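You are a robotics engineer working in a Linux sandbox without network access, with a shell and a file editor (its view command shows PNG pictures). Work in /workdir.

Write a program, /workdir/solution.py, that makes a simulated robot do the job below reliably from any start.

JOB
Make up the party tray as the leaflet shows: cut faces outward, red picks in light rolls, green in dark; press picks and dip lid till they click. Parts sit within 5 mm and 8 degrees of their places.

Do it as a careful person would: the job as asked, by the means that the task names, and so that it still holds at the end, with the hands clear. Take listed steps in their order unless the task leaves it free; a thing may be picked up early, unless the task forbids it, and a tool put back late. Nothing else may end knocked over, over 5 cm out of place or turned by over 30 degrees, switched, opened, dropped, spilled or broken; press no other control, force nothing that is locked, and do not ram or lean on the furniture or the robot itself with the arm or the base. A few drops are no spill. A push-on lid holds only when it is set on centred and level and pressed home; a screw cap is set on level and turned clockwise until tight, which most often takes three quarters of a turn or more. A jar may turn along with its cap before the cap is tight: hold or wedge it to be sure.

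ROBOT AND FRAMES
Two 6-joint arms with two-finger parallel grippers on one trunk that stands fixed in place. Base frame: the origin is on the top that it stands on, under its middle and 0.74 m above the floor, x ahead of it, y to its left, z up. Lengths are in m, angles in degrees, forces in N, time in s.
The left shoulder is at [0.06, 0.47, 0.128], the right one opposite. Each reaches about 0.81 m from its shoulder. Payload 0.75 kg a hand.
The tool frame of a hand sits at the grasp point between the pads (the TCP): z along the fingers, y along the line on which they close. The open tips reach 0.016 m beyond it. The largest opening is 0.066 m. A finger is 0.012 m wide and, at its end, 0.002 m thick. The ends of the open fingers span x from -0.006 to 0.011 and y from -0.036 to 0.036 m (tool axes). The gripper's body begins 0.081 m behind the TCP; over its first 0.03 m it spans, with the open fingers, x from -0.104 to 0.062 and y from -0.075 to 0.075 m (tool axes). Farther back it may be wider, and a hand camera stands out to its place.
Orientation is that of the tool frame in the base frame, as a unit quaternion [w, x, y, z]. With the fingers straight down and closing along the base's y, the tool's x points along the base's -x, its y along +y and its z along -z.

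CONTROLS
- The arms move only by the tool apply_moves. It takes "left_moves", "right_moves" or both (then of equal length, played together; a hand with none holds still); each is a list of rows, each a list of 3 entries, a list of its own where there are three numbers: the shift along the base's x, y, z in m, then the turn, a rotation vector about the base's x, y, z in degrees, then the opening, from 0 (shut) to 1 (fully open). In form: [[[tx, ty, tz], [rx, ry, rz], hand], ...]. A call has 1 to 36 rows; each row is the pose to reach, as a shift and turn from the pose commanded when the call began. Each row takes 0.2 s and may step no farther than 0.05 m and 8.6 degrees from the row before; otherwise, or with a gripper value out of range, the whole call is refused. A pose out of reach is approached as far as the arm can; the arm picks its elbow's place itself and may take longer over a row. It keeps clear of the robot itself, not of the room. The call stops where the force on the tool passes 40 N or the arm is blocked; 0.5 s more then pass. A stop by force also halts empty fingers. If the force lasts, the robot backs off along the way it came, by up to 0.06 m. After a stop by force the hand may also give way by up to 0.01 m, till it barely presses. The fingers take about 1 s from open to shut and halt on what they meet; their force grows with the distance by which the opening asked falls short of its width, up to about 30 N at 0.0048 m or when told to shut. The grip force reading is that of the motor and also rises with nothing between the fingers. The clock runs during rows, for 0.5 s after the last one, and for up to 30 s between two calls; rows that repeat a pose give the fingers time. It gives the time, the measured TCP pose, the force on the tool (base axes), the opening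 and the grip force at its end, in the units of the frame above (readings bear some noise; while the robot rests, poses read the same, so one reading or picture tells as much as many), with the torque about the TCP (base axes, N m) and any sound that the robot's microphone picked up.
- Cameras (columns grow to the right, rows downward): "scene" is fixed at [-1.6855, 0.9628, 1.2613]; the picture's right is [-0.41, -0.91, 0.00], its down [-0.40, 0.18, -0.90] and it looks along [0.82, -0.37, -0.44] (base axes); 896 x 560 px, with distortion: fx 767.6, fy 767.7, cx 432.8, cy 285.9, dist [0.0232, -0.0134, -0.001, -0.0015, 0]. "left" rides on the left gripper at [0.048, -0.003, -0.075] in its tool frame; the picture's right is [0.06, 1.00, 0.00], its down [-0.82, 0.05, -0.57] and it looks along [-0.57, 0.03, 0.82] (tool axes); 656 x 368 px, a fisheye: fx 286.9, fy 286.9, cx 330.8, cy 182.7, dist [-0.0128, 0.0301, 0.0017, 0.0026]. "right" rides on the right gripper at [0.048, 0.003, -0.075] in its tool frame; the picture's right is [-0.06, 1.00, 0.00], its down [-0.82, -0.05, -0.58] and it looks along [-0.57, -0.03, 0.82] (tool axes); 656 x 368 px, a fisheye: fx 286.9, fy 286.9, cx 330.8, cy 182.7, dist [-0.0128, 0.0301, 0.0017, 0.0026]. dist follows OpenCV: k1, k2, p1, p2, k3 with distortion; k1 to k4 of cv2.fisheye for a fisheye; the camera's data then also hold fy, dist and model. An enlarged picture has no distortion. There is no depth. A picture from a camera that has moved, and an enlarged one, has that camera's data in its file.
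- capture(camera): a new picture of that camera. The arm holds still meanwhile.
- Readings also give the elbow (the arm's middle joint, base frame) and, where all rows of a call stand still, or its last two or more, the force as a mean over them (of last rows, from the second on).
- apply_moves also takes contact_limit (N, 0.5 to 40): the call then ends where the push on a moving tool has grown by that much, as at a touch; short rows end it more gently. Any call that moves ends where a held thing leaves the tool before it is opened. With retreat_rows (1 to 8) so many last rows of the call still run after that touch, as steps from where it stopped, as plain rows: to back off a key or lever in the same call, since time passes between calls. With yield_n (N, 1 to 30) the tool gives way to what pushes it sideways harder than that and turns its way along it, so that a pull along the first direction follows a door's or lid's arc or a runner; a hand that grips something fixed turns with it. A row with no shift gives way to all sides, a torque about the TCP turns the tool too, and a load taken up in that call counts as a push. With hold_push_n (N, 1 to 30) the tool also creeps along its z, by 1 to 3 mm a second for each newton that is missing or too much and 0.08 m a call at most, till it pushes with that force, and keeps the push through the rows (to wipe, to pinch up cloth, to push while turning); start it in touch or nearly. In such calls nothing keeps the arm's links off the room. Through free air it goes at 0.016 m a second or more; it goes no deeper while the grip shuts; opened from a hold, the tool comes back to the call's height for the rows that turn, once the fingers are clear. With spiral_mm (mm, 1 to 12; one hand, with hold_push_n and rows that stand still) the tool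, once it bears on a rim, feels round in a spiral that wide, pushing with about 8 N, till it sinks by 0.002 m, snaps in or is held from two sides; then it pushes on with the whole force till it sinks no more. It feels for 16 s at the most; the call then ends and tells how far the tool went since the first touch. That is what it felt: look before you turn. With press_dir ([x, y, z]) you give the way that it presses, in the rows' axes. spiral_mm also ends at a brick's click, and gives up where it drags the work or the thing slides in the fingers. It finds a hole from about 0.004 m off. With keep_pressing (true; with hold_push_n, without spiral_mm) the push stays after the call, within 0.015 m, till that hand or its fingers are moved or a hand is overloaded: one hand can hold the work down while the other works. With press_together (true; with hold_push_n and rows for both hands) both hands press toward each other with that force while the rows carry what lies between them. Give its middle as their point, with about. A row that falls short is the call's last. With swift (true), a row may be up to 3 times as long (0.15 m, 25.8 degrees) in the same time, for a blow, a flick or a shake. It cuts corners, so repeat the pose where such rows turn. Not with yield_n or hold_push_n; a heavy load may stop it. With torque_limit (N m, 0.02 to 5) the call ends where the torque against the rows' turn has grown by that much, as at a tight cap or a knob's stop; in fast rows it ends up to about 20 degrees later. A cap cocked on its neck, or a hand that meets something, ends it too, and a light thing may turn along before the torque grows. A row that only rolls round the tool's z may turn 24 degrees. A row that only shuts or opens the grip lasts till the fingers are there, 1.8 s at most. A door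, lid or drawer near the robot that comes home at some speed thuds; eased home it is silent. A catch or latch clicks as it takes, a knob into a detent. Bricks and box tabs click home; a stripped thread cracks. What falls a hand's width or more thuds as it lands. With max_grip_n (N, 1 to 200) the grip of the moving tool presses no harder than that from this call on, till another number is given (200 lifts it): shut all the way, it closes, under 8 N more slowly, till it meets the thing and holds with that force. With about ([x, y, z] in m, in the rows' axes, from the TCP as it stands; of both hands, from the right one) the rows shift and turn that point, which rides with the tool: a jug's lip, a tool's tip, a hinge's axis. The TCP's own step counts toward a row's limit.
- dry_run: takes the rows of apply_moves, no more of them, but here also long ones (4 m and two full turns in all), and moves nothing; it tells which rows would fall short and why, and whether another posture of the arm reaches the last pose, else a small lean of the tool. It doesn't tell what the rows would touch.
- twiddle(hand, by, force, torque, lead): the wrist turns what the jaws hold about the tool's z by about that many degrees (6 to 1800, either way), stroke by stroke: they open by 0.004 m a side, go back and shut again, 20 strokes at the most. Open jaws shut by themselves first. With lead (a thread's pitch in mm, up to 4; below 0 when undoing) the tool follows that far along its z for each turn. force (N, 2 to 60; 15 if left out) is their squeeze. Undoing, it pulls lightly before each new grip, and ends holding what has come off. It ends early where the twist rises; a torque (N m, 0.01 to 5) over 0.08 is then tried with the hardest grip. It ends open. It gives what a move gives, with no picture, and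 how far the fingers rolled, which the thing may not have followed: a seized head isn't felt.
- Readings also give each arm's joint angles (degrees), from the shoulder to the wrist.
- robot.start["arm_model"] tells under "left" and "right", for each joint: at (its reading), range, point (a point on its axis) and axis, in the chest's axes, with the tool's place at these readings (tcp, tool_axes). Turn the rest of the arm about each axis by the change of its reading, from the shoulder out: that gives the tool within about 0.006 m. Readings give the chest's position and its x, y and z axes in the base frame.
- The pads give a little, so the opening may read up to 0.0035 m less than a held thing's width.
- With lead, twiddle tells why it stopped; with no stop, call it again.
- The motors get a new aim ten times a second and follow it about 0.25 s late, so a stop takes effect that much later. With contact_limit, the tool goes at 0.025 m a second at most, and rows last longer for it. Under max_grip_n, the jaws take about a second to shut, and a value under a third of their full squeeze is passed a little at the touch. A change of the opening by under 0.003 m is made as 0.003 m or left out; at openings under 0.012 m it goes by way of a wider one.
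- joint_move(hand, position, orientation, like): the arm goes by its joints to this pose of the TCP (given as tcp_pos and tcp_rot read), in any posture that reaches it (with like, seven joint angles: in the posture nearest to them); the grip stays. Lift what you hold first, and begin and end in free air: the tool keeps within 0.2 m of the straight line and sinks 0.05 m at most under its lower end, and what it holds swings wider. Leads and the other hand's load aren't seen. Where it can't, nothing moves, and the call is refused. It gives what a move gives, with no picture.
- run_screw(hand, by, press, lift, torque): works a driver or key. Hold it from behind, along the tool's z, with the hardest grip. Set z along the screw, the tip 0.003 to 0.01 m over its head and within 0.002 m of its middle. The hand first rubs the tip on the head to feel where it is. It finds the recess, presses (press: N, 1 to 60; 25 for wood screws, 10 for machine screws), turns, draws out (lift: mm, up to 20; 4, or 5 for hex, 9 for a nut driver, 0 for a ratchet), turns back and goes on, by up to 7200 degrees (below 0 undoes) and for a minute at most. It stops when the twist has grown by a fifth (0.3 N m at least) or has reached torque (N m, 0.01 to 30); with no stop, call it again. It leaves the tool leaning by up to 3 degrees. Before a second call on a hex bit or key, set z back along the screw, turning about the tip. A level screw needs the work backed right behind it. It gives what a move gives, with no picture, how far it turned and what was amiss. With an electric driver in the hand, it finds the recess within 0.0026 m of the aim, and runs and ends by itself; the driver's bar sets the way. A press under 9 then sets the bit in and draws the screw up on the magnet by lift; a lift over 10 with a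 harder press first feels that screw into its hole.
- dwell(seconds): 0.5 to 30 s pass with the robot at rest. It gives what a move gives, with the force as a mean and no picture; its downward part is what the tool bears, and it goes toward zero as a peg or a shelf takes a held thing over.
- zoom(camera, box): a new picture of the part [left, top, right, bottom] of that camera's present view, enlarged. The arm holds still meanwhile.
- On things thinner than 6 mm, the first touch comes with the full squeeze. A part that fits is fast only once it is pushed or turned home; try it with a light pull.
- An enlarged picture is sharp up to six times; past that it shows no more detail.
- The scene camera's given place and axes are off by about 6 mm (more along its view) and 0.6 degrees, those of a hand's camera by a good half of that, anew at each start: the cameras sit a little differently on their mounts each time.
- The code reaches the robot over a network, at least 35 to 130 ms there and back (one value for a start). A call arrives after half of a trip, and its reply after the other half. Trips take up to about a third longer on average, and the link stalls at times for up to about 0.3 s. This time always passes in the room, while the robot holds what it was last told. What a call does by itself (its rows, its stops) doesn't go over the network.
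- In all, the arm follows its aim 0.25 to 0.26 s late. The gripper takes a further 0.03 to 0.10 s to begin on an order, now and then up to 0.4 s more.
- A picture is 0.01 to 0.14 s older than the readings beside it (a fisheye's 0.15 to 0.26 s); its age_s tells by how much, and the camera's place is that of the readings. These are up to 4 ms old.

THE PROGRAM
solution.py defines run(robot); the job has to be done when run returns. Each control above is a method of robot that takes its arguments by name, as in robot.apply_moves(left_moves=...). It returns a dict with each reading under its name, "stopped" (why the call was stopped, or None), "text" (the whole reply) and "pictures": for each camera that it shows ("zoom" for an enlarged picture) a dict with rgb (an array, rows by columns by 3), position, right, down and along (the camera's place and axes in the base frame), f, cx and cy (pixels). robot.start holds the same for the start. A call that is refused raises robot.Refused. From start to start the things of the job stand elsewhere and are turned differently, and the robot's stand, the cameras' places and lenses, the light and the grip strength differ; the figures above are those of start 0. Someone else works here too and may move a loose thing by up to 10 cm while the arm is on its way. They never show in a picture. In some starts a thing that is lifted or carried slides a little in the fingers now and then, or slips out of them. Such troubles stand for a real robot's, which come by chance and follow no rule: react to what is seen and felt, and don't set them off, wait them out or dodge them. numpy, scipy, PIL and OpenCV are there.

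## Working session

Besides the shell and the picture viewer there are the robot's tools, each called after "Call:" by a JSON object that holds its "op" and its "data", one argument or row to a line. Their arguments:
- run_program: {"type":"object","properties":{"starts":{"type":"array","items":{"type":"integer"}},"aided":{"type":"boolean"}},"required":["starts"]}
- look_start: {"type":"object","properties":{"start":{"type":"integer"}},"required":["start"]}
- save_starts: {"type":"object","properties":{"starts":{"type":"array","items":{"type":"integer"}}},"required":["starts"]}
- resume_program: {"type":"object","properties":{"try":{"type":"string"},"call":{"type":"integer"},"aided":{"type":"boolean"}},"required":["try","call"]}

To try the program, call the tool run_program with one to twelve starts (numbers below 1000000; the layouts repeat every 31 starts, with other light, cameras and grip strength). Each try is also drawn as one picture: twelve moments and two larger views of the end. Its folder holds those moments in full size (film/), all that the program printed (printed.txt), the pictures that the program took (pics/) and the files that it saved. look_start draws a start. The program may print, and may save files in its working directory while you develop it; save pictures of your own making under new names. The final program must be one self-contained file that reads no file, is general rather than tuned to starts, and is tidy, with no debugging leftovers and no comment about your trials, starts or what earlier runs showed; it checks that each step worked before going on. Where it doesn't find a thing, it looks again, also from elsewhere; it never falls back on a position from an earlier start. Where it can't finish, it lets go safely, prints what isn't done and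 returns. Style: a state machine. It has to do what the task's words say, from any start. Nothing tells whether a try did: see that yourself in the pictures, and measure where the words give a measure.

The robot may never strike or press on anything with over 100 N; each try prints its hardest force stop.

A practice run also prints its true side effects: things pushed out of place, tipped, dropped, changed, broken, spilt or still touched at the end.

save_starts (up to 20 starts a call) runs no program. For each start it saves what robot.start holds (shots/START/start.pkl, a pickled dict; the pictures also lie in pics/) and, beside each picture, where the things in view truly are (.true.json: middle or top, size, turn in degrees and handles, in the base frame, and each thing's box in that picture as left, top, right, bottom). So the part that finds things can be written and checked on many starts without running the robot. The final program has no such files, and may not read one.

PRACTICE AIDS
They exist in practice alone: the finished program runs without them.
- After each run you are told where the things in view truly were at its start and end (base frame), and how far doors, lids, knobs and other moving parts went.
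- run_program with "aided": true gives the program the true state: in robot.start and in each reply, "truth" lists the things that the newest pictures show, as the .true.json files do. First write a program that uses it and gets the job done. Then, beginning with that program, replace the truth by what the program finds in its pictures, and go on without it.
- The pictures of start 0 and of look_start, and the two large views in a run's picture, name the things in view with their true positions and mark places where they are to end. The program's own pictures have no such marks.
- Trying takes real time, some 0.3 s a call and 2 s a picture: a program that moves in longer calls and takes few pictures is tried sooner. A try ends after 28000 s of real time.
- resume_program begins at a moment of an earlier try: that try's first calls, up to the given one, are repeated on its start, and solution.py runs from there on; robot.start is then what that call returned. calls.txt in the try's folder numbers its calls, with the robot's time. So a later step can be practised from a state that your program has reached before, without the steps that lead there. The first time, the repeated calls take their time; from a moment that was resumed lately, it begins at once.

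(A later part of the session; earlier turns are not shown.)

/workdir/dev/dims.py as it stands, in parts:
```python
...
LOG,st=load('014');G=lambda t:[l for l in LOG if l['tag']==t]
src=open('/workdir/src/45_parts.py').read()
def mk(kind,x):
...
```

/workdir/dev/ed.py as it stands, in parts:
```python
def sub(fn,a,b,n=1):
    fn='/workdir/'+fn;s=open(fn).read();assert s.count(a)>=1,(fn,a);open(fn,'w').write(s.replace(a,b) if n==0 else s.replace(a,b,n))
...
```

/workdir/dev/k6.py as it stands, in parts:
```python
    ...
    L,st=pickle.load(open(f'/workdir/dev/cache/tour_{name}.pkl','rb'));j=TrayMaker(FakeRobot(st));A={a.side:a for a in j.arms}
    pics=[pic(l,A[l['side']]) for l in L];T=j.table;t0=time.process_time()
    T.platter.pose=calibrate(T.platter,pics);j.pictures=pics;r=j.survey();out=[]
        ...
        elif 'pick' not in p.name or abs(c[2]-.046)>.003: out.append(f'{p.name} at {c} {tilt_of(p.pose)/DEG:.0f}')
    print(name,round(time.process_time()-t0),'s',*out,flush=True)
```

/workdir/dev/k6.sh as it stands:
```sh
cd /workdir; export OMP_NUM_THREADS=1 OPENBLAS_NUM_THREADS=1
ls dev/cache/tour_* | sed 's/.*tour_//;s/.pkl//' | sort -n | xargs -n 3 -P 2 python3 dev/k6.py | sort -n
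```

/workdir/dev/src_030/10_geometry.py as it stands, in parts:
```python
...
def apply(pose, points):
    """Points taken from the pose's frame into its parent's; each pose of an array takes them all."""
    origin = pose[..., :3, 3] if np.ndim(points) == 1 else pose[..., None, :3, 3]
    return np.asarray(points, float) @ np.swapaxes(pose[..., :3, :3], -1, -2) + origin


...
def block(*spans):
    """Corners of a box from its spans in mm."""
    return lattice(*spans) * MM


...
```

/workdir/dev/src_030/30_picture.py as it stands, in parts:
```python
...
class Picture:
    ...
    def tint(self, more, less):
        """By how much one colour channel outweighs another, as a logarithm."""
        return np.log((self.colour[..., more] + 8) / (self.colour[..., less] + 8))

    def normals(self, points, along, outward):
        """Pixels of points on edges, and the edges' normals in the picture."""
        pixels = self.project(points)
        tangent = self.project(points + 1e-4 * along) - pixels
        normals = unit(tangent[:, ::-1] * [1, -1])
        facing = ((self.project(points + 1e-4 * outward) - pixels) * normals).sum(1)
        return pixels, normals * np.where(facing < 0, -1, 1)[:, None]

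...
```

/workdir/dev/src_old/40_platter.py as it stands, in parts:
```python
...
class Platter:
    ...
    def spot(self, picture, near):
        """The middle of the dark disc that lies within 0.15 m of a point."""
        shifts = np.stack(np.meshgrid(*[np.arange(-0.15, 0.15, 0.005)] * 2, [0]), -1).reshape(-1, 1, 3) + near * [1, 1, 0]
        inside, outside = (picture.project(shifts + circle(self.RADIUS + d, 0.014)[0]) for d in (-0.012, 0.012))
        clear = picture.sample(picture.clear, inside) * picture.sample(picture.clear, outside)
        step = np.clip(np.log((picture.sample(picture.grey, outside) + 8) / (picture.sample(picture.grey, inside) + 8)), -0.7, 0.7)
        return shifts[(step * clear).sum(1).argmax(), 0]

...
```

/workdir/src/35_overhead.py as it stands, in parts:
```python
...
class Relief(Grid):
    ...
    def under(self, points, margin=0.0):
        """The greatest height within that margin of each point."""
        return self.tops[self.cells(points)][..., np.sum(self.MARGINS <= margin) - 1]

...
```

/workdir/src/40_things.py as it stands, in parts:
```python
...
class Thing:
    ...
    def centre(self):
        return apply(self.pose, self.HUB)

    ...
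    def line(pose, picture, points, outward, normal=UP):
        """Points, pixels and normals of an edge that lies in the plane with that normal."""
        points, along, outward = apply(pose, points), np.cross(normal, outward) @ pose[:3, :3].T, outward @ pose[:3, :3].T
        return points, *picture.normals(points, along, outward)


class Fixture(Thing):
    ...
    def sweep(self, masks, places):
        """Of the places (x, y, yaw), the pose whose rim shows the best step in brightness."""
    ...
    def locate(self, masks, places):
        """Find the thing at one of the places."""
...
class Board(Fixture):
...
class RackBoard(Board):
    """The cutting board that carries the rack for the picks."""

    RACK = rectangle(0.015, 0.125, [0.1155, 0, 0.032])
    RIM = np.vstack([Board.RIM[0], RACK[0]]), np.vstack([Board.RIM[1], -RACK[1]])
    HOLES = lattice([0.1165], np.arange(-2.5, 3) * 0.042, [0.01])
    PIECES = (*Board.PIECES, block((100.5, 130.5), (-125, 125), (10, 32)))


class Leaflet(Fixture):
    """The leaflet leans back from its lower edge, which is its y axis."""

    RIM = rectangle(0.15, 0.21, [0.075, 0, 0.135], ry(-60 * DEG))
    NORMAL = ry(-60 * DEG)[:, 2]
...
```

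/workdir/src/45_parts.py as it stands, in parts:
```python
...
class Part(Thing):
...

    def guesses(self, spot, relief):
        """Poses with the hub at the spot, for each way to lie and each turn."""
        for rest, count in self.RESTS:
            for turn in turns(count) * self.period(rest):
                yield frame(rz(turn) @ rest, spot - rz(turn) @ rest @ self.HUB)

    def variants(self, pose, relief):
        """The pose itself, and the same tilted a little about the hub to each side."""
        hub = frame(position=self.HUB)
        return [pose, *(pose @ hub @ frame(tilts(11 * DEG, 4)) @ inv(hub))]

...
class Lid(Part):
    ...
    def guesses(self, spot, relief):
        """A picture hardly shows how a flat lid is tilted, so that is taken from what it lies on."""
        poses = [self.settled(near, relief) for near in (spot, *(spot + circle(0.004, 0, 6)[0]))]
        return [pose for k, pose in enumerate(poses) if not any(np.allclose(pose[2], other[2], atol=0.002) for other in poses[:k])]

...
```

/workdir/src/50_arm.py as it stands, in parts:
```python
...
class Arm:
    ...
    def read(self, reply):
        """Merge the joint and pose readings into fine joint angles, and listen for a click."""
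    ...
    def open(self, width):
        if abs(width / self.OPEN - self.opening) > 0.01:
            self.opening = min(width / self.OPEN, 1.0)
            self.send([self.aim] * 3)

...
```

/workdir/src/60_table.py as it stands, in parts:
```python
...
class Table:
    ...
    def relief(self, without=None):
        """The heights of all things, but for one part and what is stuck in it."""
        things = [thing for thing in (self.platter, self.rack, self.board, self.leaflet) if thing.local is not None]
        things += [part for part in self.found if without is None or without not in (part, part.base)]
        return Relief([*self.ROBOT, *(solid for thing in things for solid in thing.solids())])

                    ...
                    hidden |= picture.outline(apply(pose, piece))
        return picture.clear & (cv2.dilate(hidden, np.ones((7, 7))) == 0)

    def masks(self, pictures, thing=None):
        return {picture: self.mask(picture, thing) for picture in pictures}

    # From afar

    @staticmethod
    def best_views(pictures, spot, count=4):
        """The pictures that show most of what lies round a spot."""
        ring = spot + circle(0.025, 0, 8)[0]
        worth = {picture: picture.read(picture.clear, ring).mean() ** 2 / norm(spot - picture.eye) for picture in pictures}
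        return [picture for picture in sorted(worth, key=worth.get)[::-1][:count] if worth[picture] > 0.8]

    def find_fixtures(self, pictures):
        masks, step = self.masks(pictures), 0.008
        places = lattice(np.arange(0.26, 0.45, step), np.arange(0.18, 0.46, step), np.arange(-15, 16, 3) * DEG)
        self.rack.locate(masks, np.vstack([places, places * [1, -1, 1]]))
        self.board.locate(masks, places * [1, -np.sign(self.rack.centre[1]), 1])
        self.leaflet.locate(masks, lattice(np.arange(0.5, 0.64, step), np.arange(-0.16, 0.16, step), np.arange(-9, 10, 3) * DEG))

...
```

View /workdir/v/a.png

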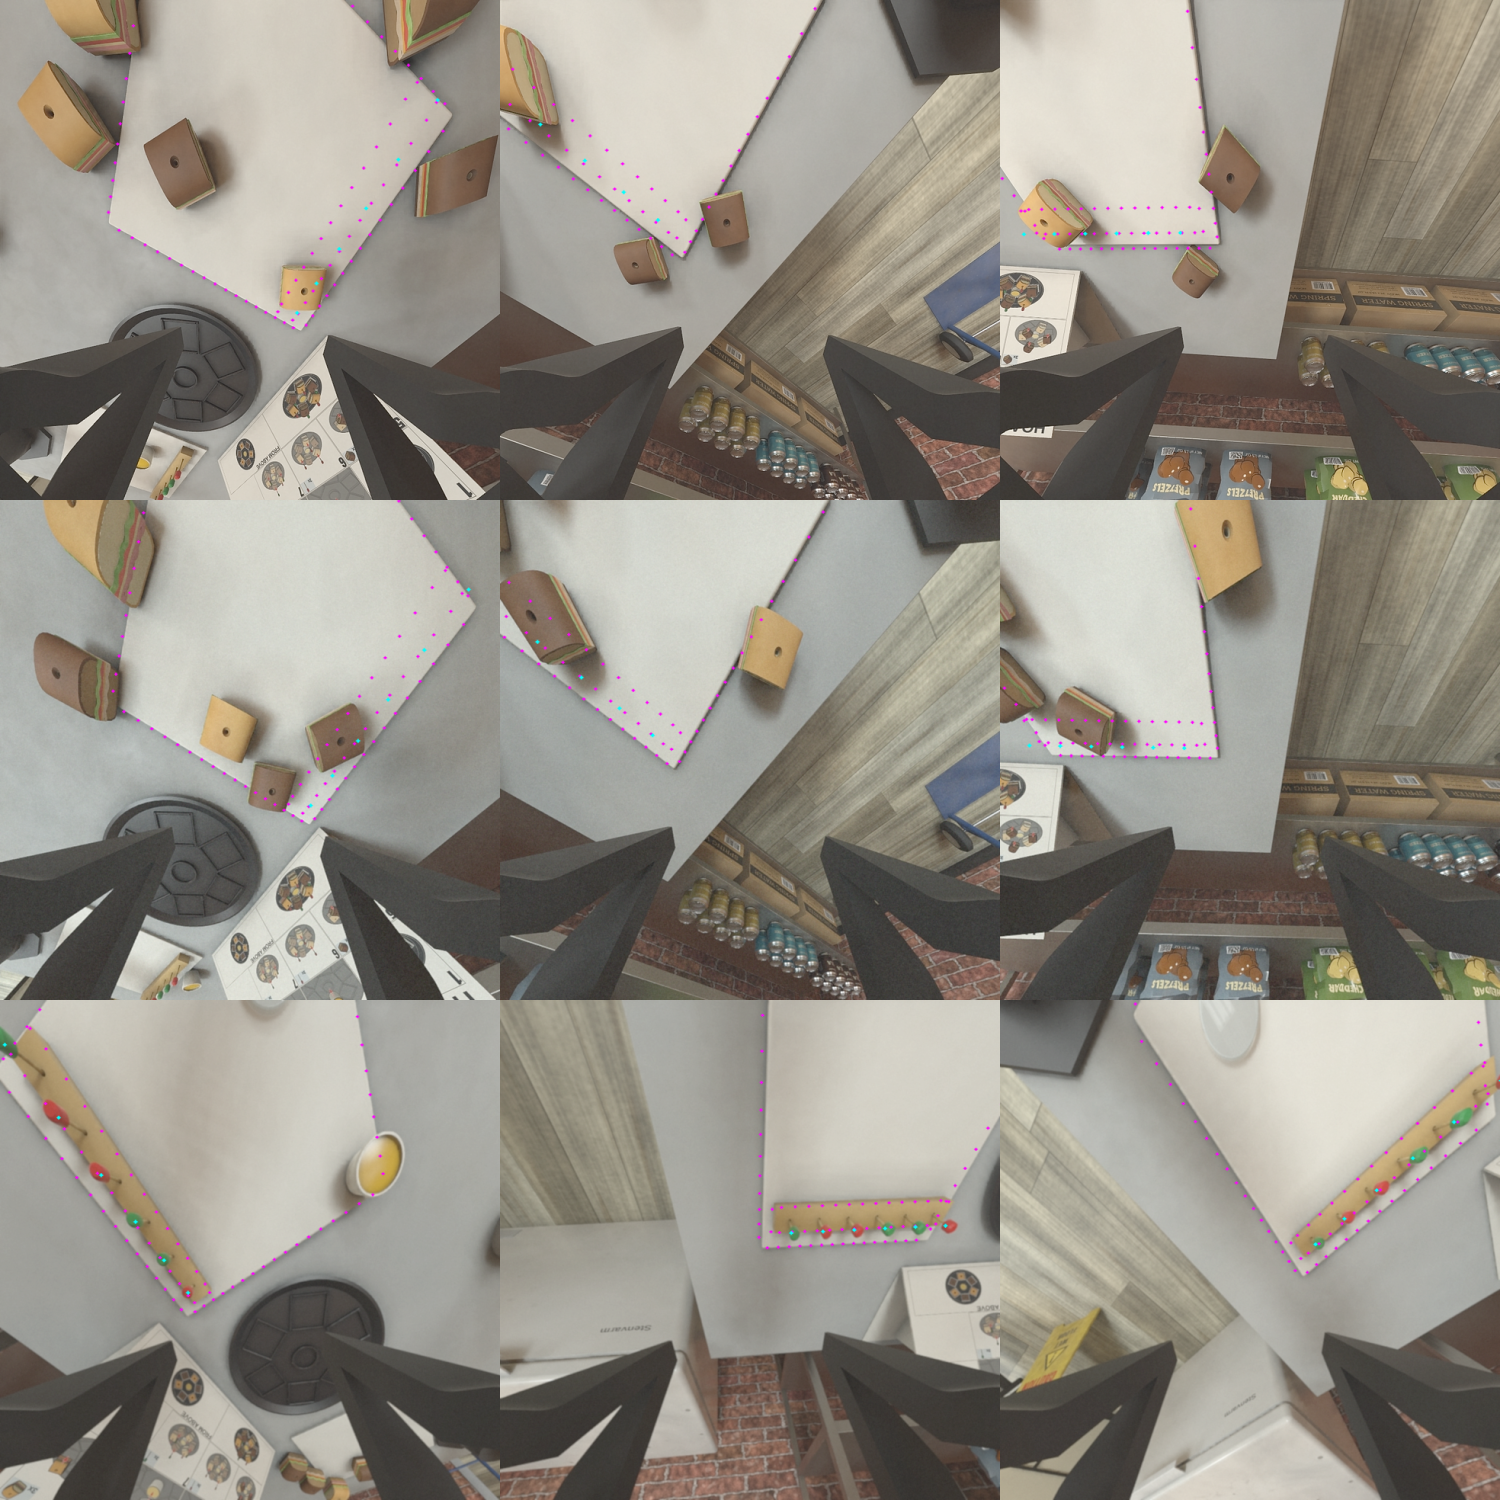

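```bash
cd /workdir && cat > /tmp/e.py <<'EOF'
exec(open('/workdir/dev/ed.py').read())
blk='''    @staticmethod
    def mean_over(points, masks, image):
        """The mean of an image of each picture over the points that the masks show."""
        shown = [(picture.read(image(picture), points), picture.read(mask, points)) for picture, mask in masks.items()]
        return sum((values * seen).sum() for values, seen in shown) / max(sum(int(seen.sum()) for _, seen in shown), 1)
'''
sub('src/45_parts.py','\n'+blk,'')
sub('src/40_things.py','''        return points, *picture.normals(points, along, outward)
''','''        return points, *picture.normals(points, along, outward)

'''+blk)
sub('src/40_things.py','''    PIECES = (*Board.PIECES, block((100.5, 130.5), (-125, 125), (10, 32)))
''','''    PIECES = (*Board.PIECES, block((100.5, 130.5), (-125, 125), (10, 32)))

    def wood(self, masks, places):
        """How warm the colour is where the rack would be, on the board that is at one of the places."""
        top = apply(self.sweep(masks, places), block((109, 116, 123), np.linspace(-115, 115, 12), [32]))
        return self.mean_over(top, masks, lambda picture: np.minimum(picture.tint(0, 2), 0.4))
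''')
sub('src/60_table.py','''        self.rack.locate(masks, np.vstack([places, places * [1, -1, 1]]))
        self.board.locate(masks, places * [1, -np.sign(self.rack.centre[1]), 1])
''','''        sides = sorted((places, places * [1, -1, 1]), key=lambda side: self.rack.wood(masks, side))
        self.board.locate(masks, sides[0])
        self.rack.locate(masks, sides[1])
''')
sub('src/45_parts.py','''    def variants(self, pose, relief):
        return [pose] if self.stuck_in''','''    def guesses(self, spot, relief):
        """A bead well above what lies under it belongs to a pick that stands."""
        poses = list(super().guesses(spot, relief))
        return poses[:1] if spot[2] - relief.under(spot) > 0.03 else poses

    def variants(self, pose, relief):
        return [pose] if self.stuck_in''')
sub('dev/k6.py',"pics=[pic(l,A[l['side']]) for l in L];T=j.table;t0=time.process_time()","""pics=[pic(l,A[l['side']]) for l in L];T=j.table;t0=time.process_time();W=[]
    def wood(m,s): W.append(RackBoard.wood(T.rack,m,s));return W[-1]
    T.rack.wood=wood""")
sub('dev/k6.py',"'s',*out","'s',np.round(W,2),*out")
EOF
python3 /tmp/e.py; bash dev/k6.sh > /tmp/k6.txt 2>&1; cut -c1-220 /tmp/k6.txt
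```

```text
Still running in the background as job /tmp/bash_jobs.1000/5f580ed01e2d (pid 27564).
```

```bash
cut -c1-220 /tmp/k6.txt
```

```text
0_0 34 s [0.14 0.38]
1_0 47 s [0.12 0.38]
3_0 33 s [0.08 0.38]
4_0 37 s [0.07 0.38]
5_0 34 s [0.25 0.37]
6_0 34 s [0.19 0.39]
8_0 32 s [0.04 0.4 ]
12_0 30 s [0.12 0.38]
16_0 33 s [0.18 0.4 ]
23_0 34 s [0.04 0.39]
26_0 31 s [0.06 0.39]
31_0 29 s [0.14 0.38]
33_0 34 s [0.07 0.39]
37_0 32 s [0.19 0.39]
38_0 32 s [0.06 0.4 ]
40_0 35 s [0.2  0.39]
41_0 33 s [0.11 0.36]
42_0 33 s [0.16 0.4 ]
43_0 35 s [0.12 0.37]
44_0 30 s [0.24 0.38]
45_0 46 s [0.12 0.4 ]
46_0 34 s [0.09 0.4 ]
47_0 37 s [0.18 0.39]
48_0 39 s [0.09 0.36]
49_0 37 s [0.18 0.39] dark roll [-16.   6.   4.] 1/0 dark roll [-14.   1.   1.] 10/11
50_0 35 s [0.22 0.37]
51_0 42 s [0.1  0.39]
51_1 36 s [0.13 0.4 ]
51_2 42 s [0.07 0.39]
51_3 43 s [0.1  0.39]
52_0 47 s [0.1  0.39]
53_0 45 s [0.18 0.39]
54_0 46 s [0.04 0.38]
58_0 43 s [0.09 0.39]
```

```bash
cd /workdir && ls && wc -l src/*.py && cat build.sh && tail -5 solution.py
```

```text
__pycache__
all.txt
ana.py
ana2.py
build.sh
dev
lay.py
pics
runs
shots
solution.py
src
start0
v
  168 src/10_geometry.py
   67 src/20_kinematics.py
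  198 src/30_picture.py
  116 src/35_overhead.py
  161 src/40_things.py
  265 src/45_parts.py
  200 src/50_arm.py
   84 src/55_calibration.py
  244 src/60_table.py
  159 src/70_planner.py
  352 src/80_job.py
 2014 total
#!/bin/bash
# ./build.sh            final file
# ./build.sh dev [ckpt [STATE]]   with the tracer (optionally resuming from a checkpoint)
cd /workdir
if [ -n "$1" ]; then cat src/[0-9]*.py dev/devhooks.py > solution.py
  [ -n "$2" ] && echo "RESUME='$2'" >> solution.py
  [ -n "$3" ] && echo "FIRST='$3'" >> solution.py
else cat src/[0-9]*.py > solution.py; fi
python3 -m py_compile solution.py
        arm.swing(arm.q+(qs[big]-arm.q)*frac)
    P('XXXXX DROP',s.part.name,s.part.pose[:3,3].round(3))
    arm.open(min(arm.width+.012,.066));arm.opening=0.0
    raise Stopped('dropped on purpose')
FAULTS=[('lid',1,0),('roll',2,0),('roll',5,.5),('pick',1,0),('pick',4,.5)]
```

```bash
cd /workdir && cat src/80_job.py
```

```text
# ----------------------------------------------------------------- the job

class State(Enum):
    CALIBRATE = auto()
    SURVEY = auto()
    CHOOSE = auto()
    APPROACH = auto()
    GRASP = auto()
    CARRY = auto()
    LINE_UP = auto()
    SET_DOWN = auto()
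    PRESS = auto()
    CHECK = auto()
    INSPECT = auto()
    RECOVER = auto()
    DONE = auto()
    GIVE_UP = auto()


class TrayMaker:
    """The state machine: each state is a method that gives the next state or raises Trouble."""

    # Poses of the left hand as x, y, z, yaw and lean; the right hand takes their mirror images.
    PARK = (0.26, 0.52, 0.26, 0, 0)
    SIDE_VIEWS = ((0.41, 0.49, 0.33, 40, 5), (0.41, 0.48, 0.33, 0, 20), (0.26, 0.50, 0.33, -100, 0))
    PLATTER_VIEWS = ((0.38, 0.05, 0.18, -100, 20), (0.40, 0.17, 0.29, -60, 0), (0.30, 0.20, 0.31, -20, 0),
                     (0.24, 0.08, 0.30, 40, 0), (0.26, 0.06, 0.18, -30, 40))
    ELSEWHERE = ((0, 0, 0, 0, 0), (-0.03, 0.05, -0.02, 12, 4), (0.02, 0.07, 0.01, -12, -4))
    TRIES_PER_PLACE = 6

    def __init__(self, robot):
        self.arms = Arm(robot, "left"), Arm(robot, "right")
        self.table = Table()
        self.planner = Planner(self.table, self.arms)
        self.arm = self.move = self.goal = None
        self.part = self.place = None
        self.pictures, self.tours = [], 0
        self.inspected = set()
        self.setbacks, self.reason = Counter(), ""

    def run(self):
        state = State.CALIBRATE
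        while state not in (State.DONE, State.GIVE_UP):
            try:
                state = getattr(self, state.name.lower())()
            except Trouble as trouble:
                state = self.setback(str(trouble), State.RECOVER)
        self.withdraw()
        if state is State.GIVE_UP:
            left = Counter(place.name for place in self.pending)
            print(f"Not done: {', '.join(f'{count} x {name}' for name, count in left.items()) or 'the last check'} ({self.reason}).")

    def setback(self, reason, state):
        """Go on to that state, unless too much has gone wrong without progress."""
        self.reason = reason
        self.setbacks[len(self.pending)] += 1
        return state if self.setbacks[len(self.pending)] < self.TRIES_PER_PLACE else State.GIVE_UP

    @property
    def pending(self):
        return [place for place in self.table.places if not place.done]

    # Getting about

    def make_way(self, arm):
        """It is that arm's turn: the other one gets out of the way."""
        if self.arm not in (None, arm):
            self.park(self.arm)
        self.arm = arm

    def go(self, arm, pose):
        self.make_way(arm)
        for q in self.planner.route(arm, pose):
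            arm.swing(q)

    def park(self, arm):
        self.go(arm, arm.station(*self.PARK))

    def tour(self, arms, views):
        """Wide pictures from those views, shifted a little from one tour to the next."""
        shift, pictures = self.ELSEWHERE[self.tours % len(self.ELSEWHERE)], []
        self.tours += 1
        for arm in sorted(arms, key=lambda arm: arm is not self.arm):
            for view in views[::-1] if arm is self.arm and self.tours > 1 else views:
                pose = arm.station(*np.add(view, shift))
                self.go(arm, pose if arm.spare(pose) > 0 else arm.station(*view))
                pictures.append(arm.photograph(Arm.WIDE))
        return pictures

    def look_at_place(self):
        """A close picture; if the hand is at a place, the platter and what the place lies on are fitted in it."""
        picture = self.arm.photograph()
        if self.place:
            self.table.sight_platter(picture)
            if isinstance(self.place.base, Roll):
                self.table.sight(self.place.base, [picture], 0.002, 0.0005, 0.01, 0.03)
        return picture

    def tool_goal(self, height=0.0):
        """The tool pose that puts the held part that high over its goal."""
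        return shifted((self.place.pose if self.place else self.move.rest) @ self.goal, UP * height) @ inv(self.part.local)

    # The states

    def calibrate(self):
        for arm in self.arms:
            arm.open(Arm.OPEN)
            self.park(arm)
        self.arm = None
        pictures = self.tour(self.arms, self.SIDE_VIEWS + self.PLATTER_VIEWS)
        self.table.platter.pose = calibrate(self.table.platter, pictures)
        self.pictures = pictures
        return State.SURVEY

    def survey(self):
        table = self.table
        pictures, self.pictures = self.pictures or self.tour(self.arms, self.SIDE_VIEWS + self.PLATTER_VIEWS), []
        table.find_platter(pictures)
        table.find_fixtures(pictures)
        table.search(Roll, pictures)
        table.confirm(table.parts, pictures)
        for kind in (Roll, Cup, Pick, Lid):
            table.search(kind, pictures)
        table.rack_picks()
        table.assign()
        missing = [part.name for part in table.parts if part.local is None]
        if missing and self.setbacks[len(self.pending)] < 2:
            return self.setback(f"the {missing[0]} is not found", State.SURVEY)
        return State.CHOOSE

    def choose(self):
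        pending = self.pending
        if self.table.load:
            return State.CARRY
        if len(pending) in (6, 0) and len(pending) not in self.inspected:
            return State.INSPECT
        if not pending:
            return State.DONE
        places = [place for place in pending if place.name == pending[0].name]
        self.place = next((place for place in places if place.part and place.presses < 2), None)
        if self.place:
            self.part = self.place.part
            return State.PRESS
        self.move = self.planner.best_move(places)
        self.part, self.place = self.move.part, self.move.place
        return State.APPROACH

    def approach(self):
        arm, part, hold = self.move.arm, self.part, self.move.hold
        self.make_way(arm)
        if not arm.allows(part.pose @ hold):
            self.planner.barred.append(part.pose @ hold)
            return State.CHOOSE
        self.go(arm, backed(part.pose @ hold, Planner.BACK))
        arm.open(self.move.grip.opening * MM)
        pictures = []
        for back, leeway in ((Planner.BACK, 8 * MM), (Planner.BACK / 2, 5 * MM)):
            expected = part.pose @ hold
            if pictures:
                arm.line(backed(expected, back))
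                arm.trim(backed(expected, back), Arm.TIP, 1.2 * MM, 3 * MM, 2)
            pictures.append(arm.photograph())
            self.table.sight(part, pictures[-1:], 0.6 * leeway, 0.003, 0.07, 0.1)
            change = between(expected, part.pose @ hold)
            if norm(change[:3]) > leeway or norm(change[3:]) > 10 * DEG:
                return self.setback(f"the {part.name} keeps moving", State.CHOOSE)
        self.table.sight(part, pictures, 0.002, 0.002, 0.04, 0.05)
        return State.GRASP

    def grasp(self):
        arm, part, grip = self.arm, self.part, self.move.grip
        tool = part.pose @ self.move.hold
        with self.planner.trying(tool):
            arm.line(tool, 0.03)
            if arm.force[2] > Arm.TOUCH:
                arm.retreat(Planner.BACK)
                raise Trouble(f"the fingers meet something on their way round the {part.name}")
            arm.trim(tool, Arm.TIP, 1.2 * MM, 2 * MM, 3)
            for force in part.FORCES:
                arm.close(force)
            if abs(arm.width - grip.width * MM) > 0.004:
                raise Trouble(f"the fingers did not close on the {part.name} as they should")
        part.attach(arm)
        part.local = shifted(part.local, [0, -apply(part.local, UP * grip.height * MM)[1], 0])
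        for place in self.table.places:
            if place is self.place or place.part is part:
                place.clear()
        arm.line(shifted(arm.pose, UP * part.RISE), 0.03)
        return State.CARRY

    def carry(self):
        arm, part = self.move.arm, self.part
        if self.place and self.place.base is None:
            raise Trouble(f"what the {part.name} goes on is missing")
        if self.choose_goal():
            heights = max(0.075 - (self.tool_goal() @ part.local)[2, 3], part.RISE + 0.01), part.RISE
            self.go(arm, next(self.planner.raised(arm, self.tool_goal(), heights)))
            self.table.sight(part, [self.look_at_place()], 0.004, 0.004, 0.1, 0.04)
            if self.choose_goal():
                return State.LINE_UP
        self.put_aside()
        return self.setback(f"the {part.name} has slid in the fingers", State.CARRY)

    def choose_goal(self):
        """Choose how to turn the held part at its place or rest; False if no way suits how it is held."""
        pose = self.place.pose if self.place else self.move.rest
        goal = self.planner.goal(self.move, [pose])
        self.goal = None if goal is None else inv(pose) @ goal
        return goal is not None

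    def put_aside(self):
        """Choose a spot where the held part can be put down for a new grip."""
        part = self.part
        rests = self.planner.rests(part, self.table.relief(part), part.RESTS[not part.STANDS:])
        rest = self.planner.goal(self.move, rests) if rests else None
        if rest is None:
            raise Trouble(f"the {part.name} cannot be put down as it is held")
        self.place, self.move, self.goal = None, self.move._replace(place=None, rest=rest), np.eye(4)

    def line_up(self):
        arm, part = self.arm, self.part
        self.go(arm, self.tool_goal(part.RISE))
        height, hub = part.SINK + 0.007, part.local[:3, 3]
        arm.line(self.tool_goal(height), 0.04)
        for leeway in part.LEEWAY * np.array([1, 1.2, 1.5, 2]):
            arm.trim(self.tool_goal(height), hub, 0.8 * leeway, 3 * MM, 2)
            self.table.sight(part, [self.look_at_place()], 0.002, 0.002, 0.04, 0.03)
            error = between(part.pose, self.tool_goal() @ part.local)
            if norm(error[:2]) < leeway and norm(error[3:]) < 2 * DEG * leeway / MM:
                return State.SET_DOWN
        return self.setback(f"the {part.name} cannot be lined up", State.CARRY)

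    def set_down(self):
        arm, part = self.arm, self.part
        arm.clicked = False
        if not (self.place and isinstance(part, Pick)):
            arm.land(self.tool_goal())
        elif not self.stick_in():
            arm.line(self.tool_goal(part.RISE))
            return self.setback(f"the {part.name} does not slide into its hole", State.CARRY)
        if self.place:
            self.place.clicked = arm.clicked
        self.let_go()
        return State.CHECK

    def stick_in(self):
        """Feed the pick into its hole and press it home; False if it meets something on the way."""
        arm, entered = self.arm, self.tool_goal(self.part.SINK - 0.008)
        if arm.land(entered) > 4.5 * MM:
            return False
        arm.trim(entered, Arm.TIP, MM, 5 * MM, 2)
        if arm.land(self.tool_goal()) > 0.01:
            return False
        if not arm.clicked:
            arm.press(Arm.TIP)
        return True

    def let_go(self):
        self.part.attach(self.place.base if self.place else None)
        self.arm.open(self.part.release(self.move.grip))

    def press(self):
        part, place = self.part, self.place
        arm, tool = self.planner.press(part)
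        hold = inv(part.pose) @ tool
        self.go(arm, backed(tool, Planner.BACK))
        self.table.sight(part, [self.look_at_place()], 0.002, 0.002, 0.03, 0.03)
        arm.close(15)
        arm.line(shifted(part.pose @ hold, UP * 0.008))
        arm.trim(shifted(part.pose @ hold, UP * 0.008), Arm.TIP, 0.8 * MM, 3 * MM)
        arm.clicked = False
        place.presses += 1
        arm.land(part.pose @ hold)
        arm.press(Arm.TIP)
        place.clicked = arm.clicked
        if place.clicked:
            part.pose = shifted(part.pose, UP * (place.pose[2, 3] - part.pose[2, 3]))
        arm.line(shifted(arm.pose, UP * 0.012))
        return State.CHECK if place.clicked else self.setback(f"the {part.name} does not click", State.CHECK)

    def check(self):
        """Look at the part that has been let go; as one view shows a tilt poorly, a doubt takes a second."""
        arm, part, place = self.arm, self.part, self.place
        arm.retreat(0.04)
        if arm.opening == 0:
            arm.open(0.04)
        pictures = []
        while not pictures or place and place.part is not part:
            if len(pictures) == 2:
                return self.setback(f"the {part.name} does not sit in its place", State.CHOOSE)
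            if pictures:
                self.go(arm, self.planner.side_view(arm, part))
            pictures.append(self.look_at_place())
            self.table.sight(part, pictures, 0.003, 0.002, 0.06, 0.06)
            self.table.assign()
        if place:
            place.checked = True
            if not part.PROUD:
                self.bed(part, place, pictures[-1:])
        return State.CHOOSE

    def bed(self, part, place, pictures):
        """Fit a seated part again, knowing that it stands flat on the platter."""
        seen = inv(place.pose) @ part.pose
        part.pose = place.pose @ frame(rz(heading(seen[:3, 0])), apply(seen, part.HUB) * [1, 1, 0])
        self.table.sight(part, pictures, 0.002, 0.0003, 0.005, 0.04)

    def inspect(self):
        """Look the tray over from several sides: before the picks go in, and at the end."""
        stage, table = len(self.pending), self.table
        pictures = self.tour([self.arm], self.PLATTER_VIEWS)
        table.find_platter(pictures)
        table.confirm([place.part for place in table.places if place.part and not place.clicked], pictures)
        table.assign()
        if len(self.pending) > stage:
            raise Trouble(f"a {self.pending[0].name} is not in its place")
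        self.inspected.add(stage)
        return State.CHOOSE

    def recover(self):
        """Free the hand, and find out anew where everything is; a pick that is still held stays in it."""
        load = self.table.load
        arm = load.base if load else self.arm
        if load and not arm.dropped:
            arm.wait()
        if load and (arm.dropped or arm.width < (self.move.grip.width - 6) * MM):
            self.table.forget(load)
        elif load and load.STANDS:
            with suppress(Trouble):
                self.lay_down()
        if not self.table.load and arm.opening == 0:
            arm.open(min(arm.width + 0.014, Arm.OPEN))
        return State.SURVEY if self.table.platter.local is not None else State.CALIBRATE

    def lay_down(self):
        """Put what is held on a free spot, by feel alone."""
        self.put_aside()
        self.go(self.move.arm, self.tool_goal(self.part.RISE))
        self.arm.land(self.tool_goal())
        self.let_go()

    def withdraw(self):
        """Put down whatever is still held and take the hand away."""
        with suppress(Trouble):
            if self.table.load:
                self.lay_down()
        with suppress(Trouble):
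            self.park(self.arm)


def run(robot):
    TrayMaker(robot).run()
```

```bash
cd /workdir && cat dev/devhooks.py
```

```text
import pickle,os,traceback
LOG=[]
_f=None
def P(*a):
    global _f
    _f=_f or open('out.txt','w')
    print(*[np.round(x,4).tolist() if isinstance(x,(np.ndarray,float)) else x for x in a],file=_f,flush=True)
def keep(tag,pic,**kw):
    a=pic.arm
    LOG.append(dict(tag=tag,side=a.side,call=Spy.n,pic=dict(rgb=cv2.imencode('.png' if tag=='survey' else '.jpg',pic.rgb,[cv2.IMWRITE_JPEG_QUALITY,97])[1].tobytes(),f=pic.f,cx=pic.centre[0],cy=pic.centre[1]),camera=pic.camera,q=pic.q,width=pic.width,mount=a.mount,offset=a.offset,balance=a.balance,truth=Spy.truth,**kw))
    return LOG[-1]
def save(robot=None):
    pickle.dump((LOG,{k:v for k,v in robot.start.items()} if robot else None),open('log.pkl','wb'));pickle.dump(SENT,open('sent.pkl','wb'))
def mmdeg(e): return np.r_[e[:3]/MM,e[3:]/DEG].round(1)
class Spy:
    n=0;texts=None;clock=0;truth=None
    def __init__(s,r): s.r=r;s.start=r.start;s.Refused=r.Refused;Spy.texts=open('texts.txt','w')
    def __getattr__(s,k):
        f=getattr(s.r,k)
        def g(**kw):
            Spy.n+=1
            r=f(**kw);Spy.clock=r.get('clock',Spy.clock);Spy.truth=r.get('truth',Spy.truth)
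            print('##',Spy.n,k,{a:(b if 'moves' not in a else (len(b),np.round(b[-1][0],4).tolist(),round(b[-1][2],2))) for a,b in kw.items()},file=Spy.texts)
            if k=='dry_run' and 'short' in r['text']: P('      >> dry',r['text'][:110])
            if k=='apply_moves':
                side='left' if 'left_moves' in kw else 'right'
                print('\n'.join(l for l in r['text'].split('\n') if not l.startswith(('chest','head','left' if side=='right' else 'right')) and 'elbow' not in l and 'angles' not in l and '_rot' not in l and 'allow' not in l),file=Spy.texts,flush=True)
                for l in r['text'].split('\n'):
                    if 'allow a turn' not in l and not l.startswith(('chest','head','left_','right_','clock','stops so far')) and l.strip(): P('      >>',Spy.n,l[:200])
            return r
        return g
class _Pk(pickle.Pickler):
    def persistent_id(s,o):
        if isinstance(o,Spy): return 'robot'
        if isinstance(o,type) and globals().get(o.__name__) is o and o.__module__ in(Spy.__module__,Move.__module__): return 'class:'+o.__name__
def ckpt(state):
    with open(f'ckpt_{Spy.n}.pkl','wb') as f: _Pk(f).dump((Spy.n,state))
def restore(robot,path):
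    class U(pickle.Unpickler):
        def persistent_load(s,p): return robot if p=='robot' else globals()[p[6:]]
    Spy.n,state=U(open(path,'rb')).load()
    return state
def wrap_(cls,name):
    def deco(g):
        f=getattr(cls,name);setattr(cls,name,lambda s,*a,**k:g(f,s,*a,**k))
    return deco
CUR=[''];CPU={}
def _state(name):
    @wrap_(TrayMaker,name)
    def _(f,s):
        CUR[0]=name
        if name in('choose','survey','recover') and not s.pictures: ckpt(s)
        if name!='choose': P(f'{name.upper()} #{Spy.n} t{Spy.clock:.0f}')
        t0=time.process_time()
        try: r=f(s)
        finally: CPU[name]=round(CPU.get(name,0)+time.process_time()-t0,1)
        if name=='choose' and r is State.APPROACH:
            m=s.move;P(f'===== #{Spy.n}',m.part.name,m.arm.side,'at',m.part.centre.round(3),'tilt',round(tilt_of(m.part.pose)/DEG),'grip',m.part.GRIPS.index(m.grip),'lean',round(180-(np.arctan2(m.hold[2,0],m.hold[2,2])/DEG)%360),'cost',round(float(m.cost),1),'place',s.table.places.index(m.place) if m.place else m.rest[:3,3].round(3))
        if name in('survey','inspect'):
            P('   platter',mmdeg(between(np.eye(4),s.table.platter.pose)),'missing',[p.name for p in s.table.parts if p.local is None])
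            for k,p in enumerate(s.table.places):
                if p.part: P('   place',k,p.name,_off(p,p.part),p.clicked)
        if name=='check' and s.place and s.place.base: P('   seated',_off(s.place,s.part),s.place.part is s.part,s.place.clicked)
        if name=='grasp': P('   width',s.arm.width)
        return r
def _off(place,part):
    seen=inv(place.pose)@part.pose
    return np.r_[(apply(seen,part.HUB)-part.HUB)/MM,tilt_of(seen)/DEG,((heading(seen[:3,0])/DEG+90)%180-90)*isinstance(part,Roll)].round(1)
for _n in 'calibrate survey choose approach grasp carry line_up set_down press check inspect recover'.split(): _state(_n)
@wrap_(TrayMaker,'setback')
def _(f,s,reason,state):
    P('!!!!! SETBACK',f'#{Spy.n}',reason);return f(s,reason,state)
@wrap_(Arm,'photograph')
def _(f,s,box=Arm.NEAR):
    p=f(s,box);p.entry=keep('survey' if box is Arm.WIDE else CUR[0],p,marks=[],marks2=[],things=[]);return p
FITS=[]
@wrap_(Thing,'fit')
def _(f,s,guess,masks,*a,**k):
    r=f(s,guess,masks,*a,**k);r.masks=masks;FITS.append(r);del FITS[:-80];return r
def _note(thing,before,p,args,held=False):
    same=[x for x in FITS if thing.local is not None and np.allclose(x.pose,thing.pose,atol=1e-7)];fit=same[-1] if same else max(FITS,key=lambda x:x.share)
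    hub=frame(position=thing.HUB)
    P('   fit',thing.name,f'{fit.share:.2f}/{fit.count}',mmdeg(between(before@hub,fit.pose@hub)),'' if same else 'FAILED')
    rows=thing.match(fit.pose,p,2*p.f/380,fit.masks[p]);px=p.project(rows[:,:3]);ok=(rows[:,7]>0)&(np.abs(((px-rows[:,3:5])*rows[:,5:7]).sum(1))<1.8)
    p.entry['marks2']+=px[ok].tolist();p.entry['marks']+=px[~ok].tolist()
    p.entry['things'].append(dict(name=thing.name,before=before,after=fit.pose,args=args,held=held,mask=cv2.imencode('.png',fit.masks[p])[1].tobytes()))
@wrap_(Table,'sight')
def _(f,s,part,pics,*a):
    before=part.pose;held=part.held;FITS.clear()
    try: f(s,part,pics,*a)
    finally: _note(part,before,pics[-1],a,held)
@wrap_(Table,'sight_platter')
def _(f,s,p):
    before=s.platter.pose;FITS.clear()
    try: f(s,p)
    finally: _note(s.platter,before,p,())
@wrap_(Table,'confirm')
def _(f,s,parts,pics):
    b={p:p.pose for p in parts if p.local is not None};f(s,parts,pics)
    for p in b:
        if p.local is None: P('   lost',p.name,apply(b[p],p.HUB).round(3))
@wrap_(Arm,'trim')
def _(f,s,*a):
    n=Spy.n;e=f(s,*a);P('   trim',Spy.n-n,mmdeg(e));return e
@wrap_(Arm,'land')
def _(f,s,g):
    n=Spy.n;r=f(s,g);P('   land',Spy.n-n,mmdeg(between(g,s.pose)),s.force,s.clicked);return r
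@wrap_(Arm,'press')
def _(f,s,g):
    n=Spy.n;b=s.pose;f(s,g);P('   press',Spy.n-n,mmdeg(between(b,s.pose)),s.clicked)
SENT=[]
@wrap_(Arm,'send')
def _(f,s,aims,**k):
    q0=s.q;start=s.aim
    try: f(s,aims,**k)
    finally: SENT.append(dict(n=Spy.n,side=s.side,aims=np.array(aims),start=start,q0=q0,q=s.q,force=s.force,k=k,state=CUR[0],width=s.width))
RESUME=None
def run(robot):
    robot=Spy(robot);t0=time.time()
    try:
        if RESUME:
            def gap(path):
                j=restore(robot,path);return sum(np.abs(a.links.angles(robot.start[a.side+'_joint angles'])-a.q).sum() for a in j.arms)
            job=restore(robot,min(('/workdir/'+p for p in RESUME.split(',')),key=gap));job.calibrate=lambda:State.CHOOSE
            job.planner.__dict__.setdefault('barred',[])
            for a in job.arms: a.read(robot.start)
            del job.calibrate;_c=TrayMaker.calibrate;TrayMaker.calibrate=lambda s:State[os.environ.get('ST',FIRST)]
        else: job=TrayMaker(robot)
        job.run()
    except Exception: P(traceback.format_exc());raise
    finally: P('END',Spy.n,Spy.clock,round(time.time()-t0),__import__('resource').getrusage(0).ru_maxrss//1024,'MB',CPU);save(robot)
FIRST='CHOOSE'
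FAULTS=[]   # (name fragment, nth carry of such a part, share of the way)
_cnt=Counter();_drop=[None]
@wrap_(TrayMaker,'carry')
def _(f,s):
    for key in {k for k,_,_ in FAULTS if k in s.part.name}:
        _cnt[key]+=1
        for k,n,frac in FAULTS:
            if k==key and n==_cnt[key]: _drop[0]=frac
    return f(s)
@wrap_(TrayMaker,'go')
def _(f,s,arm,pose):
    if _drop[0] is None or CUR[0]!='carry': return f(s,arm,pose)
    frac,_drop[0]=_drop[0],None;qs=s.planner.route(arm,pose)
    if frac>0:
        big=int(np.argmax([norm(b-a) for a,b in zip([arm.q]+qs,qs)]))
        for q in qs[:big]: arm.swing(q)
        arm.swing(arm.q+(qs[big]-arm.q)*frac)
    P('XXXXX DROP',s.part.name,s.part.pose[:3,3].round(3))
    arm.open(min(arm.width+.012,.066));arm.opening=0.0
    raise Stopped('dropped on purpose')
```

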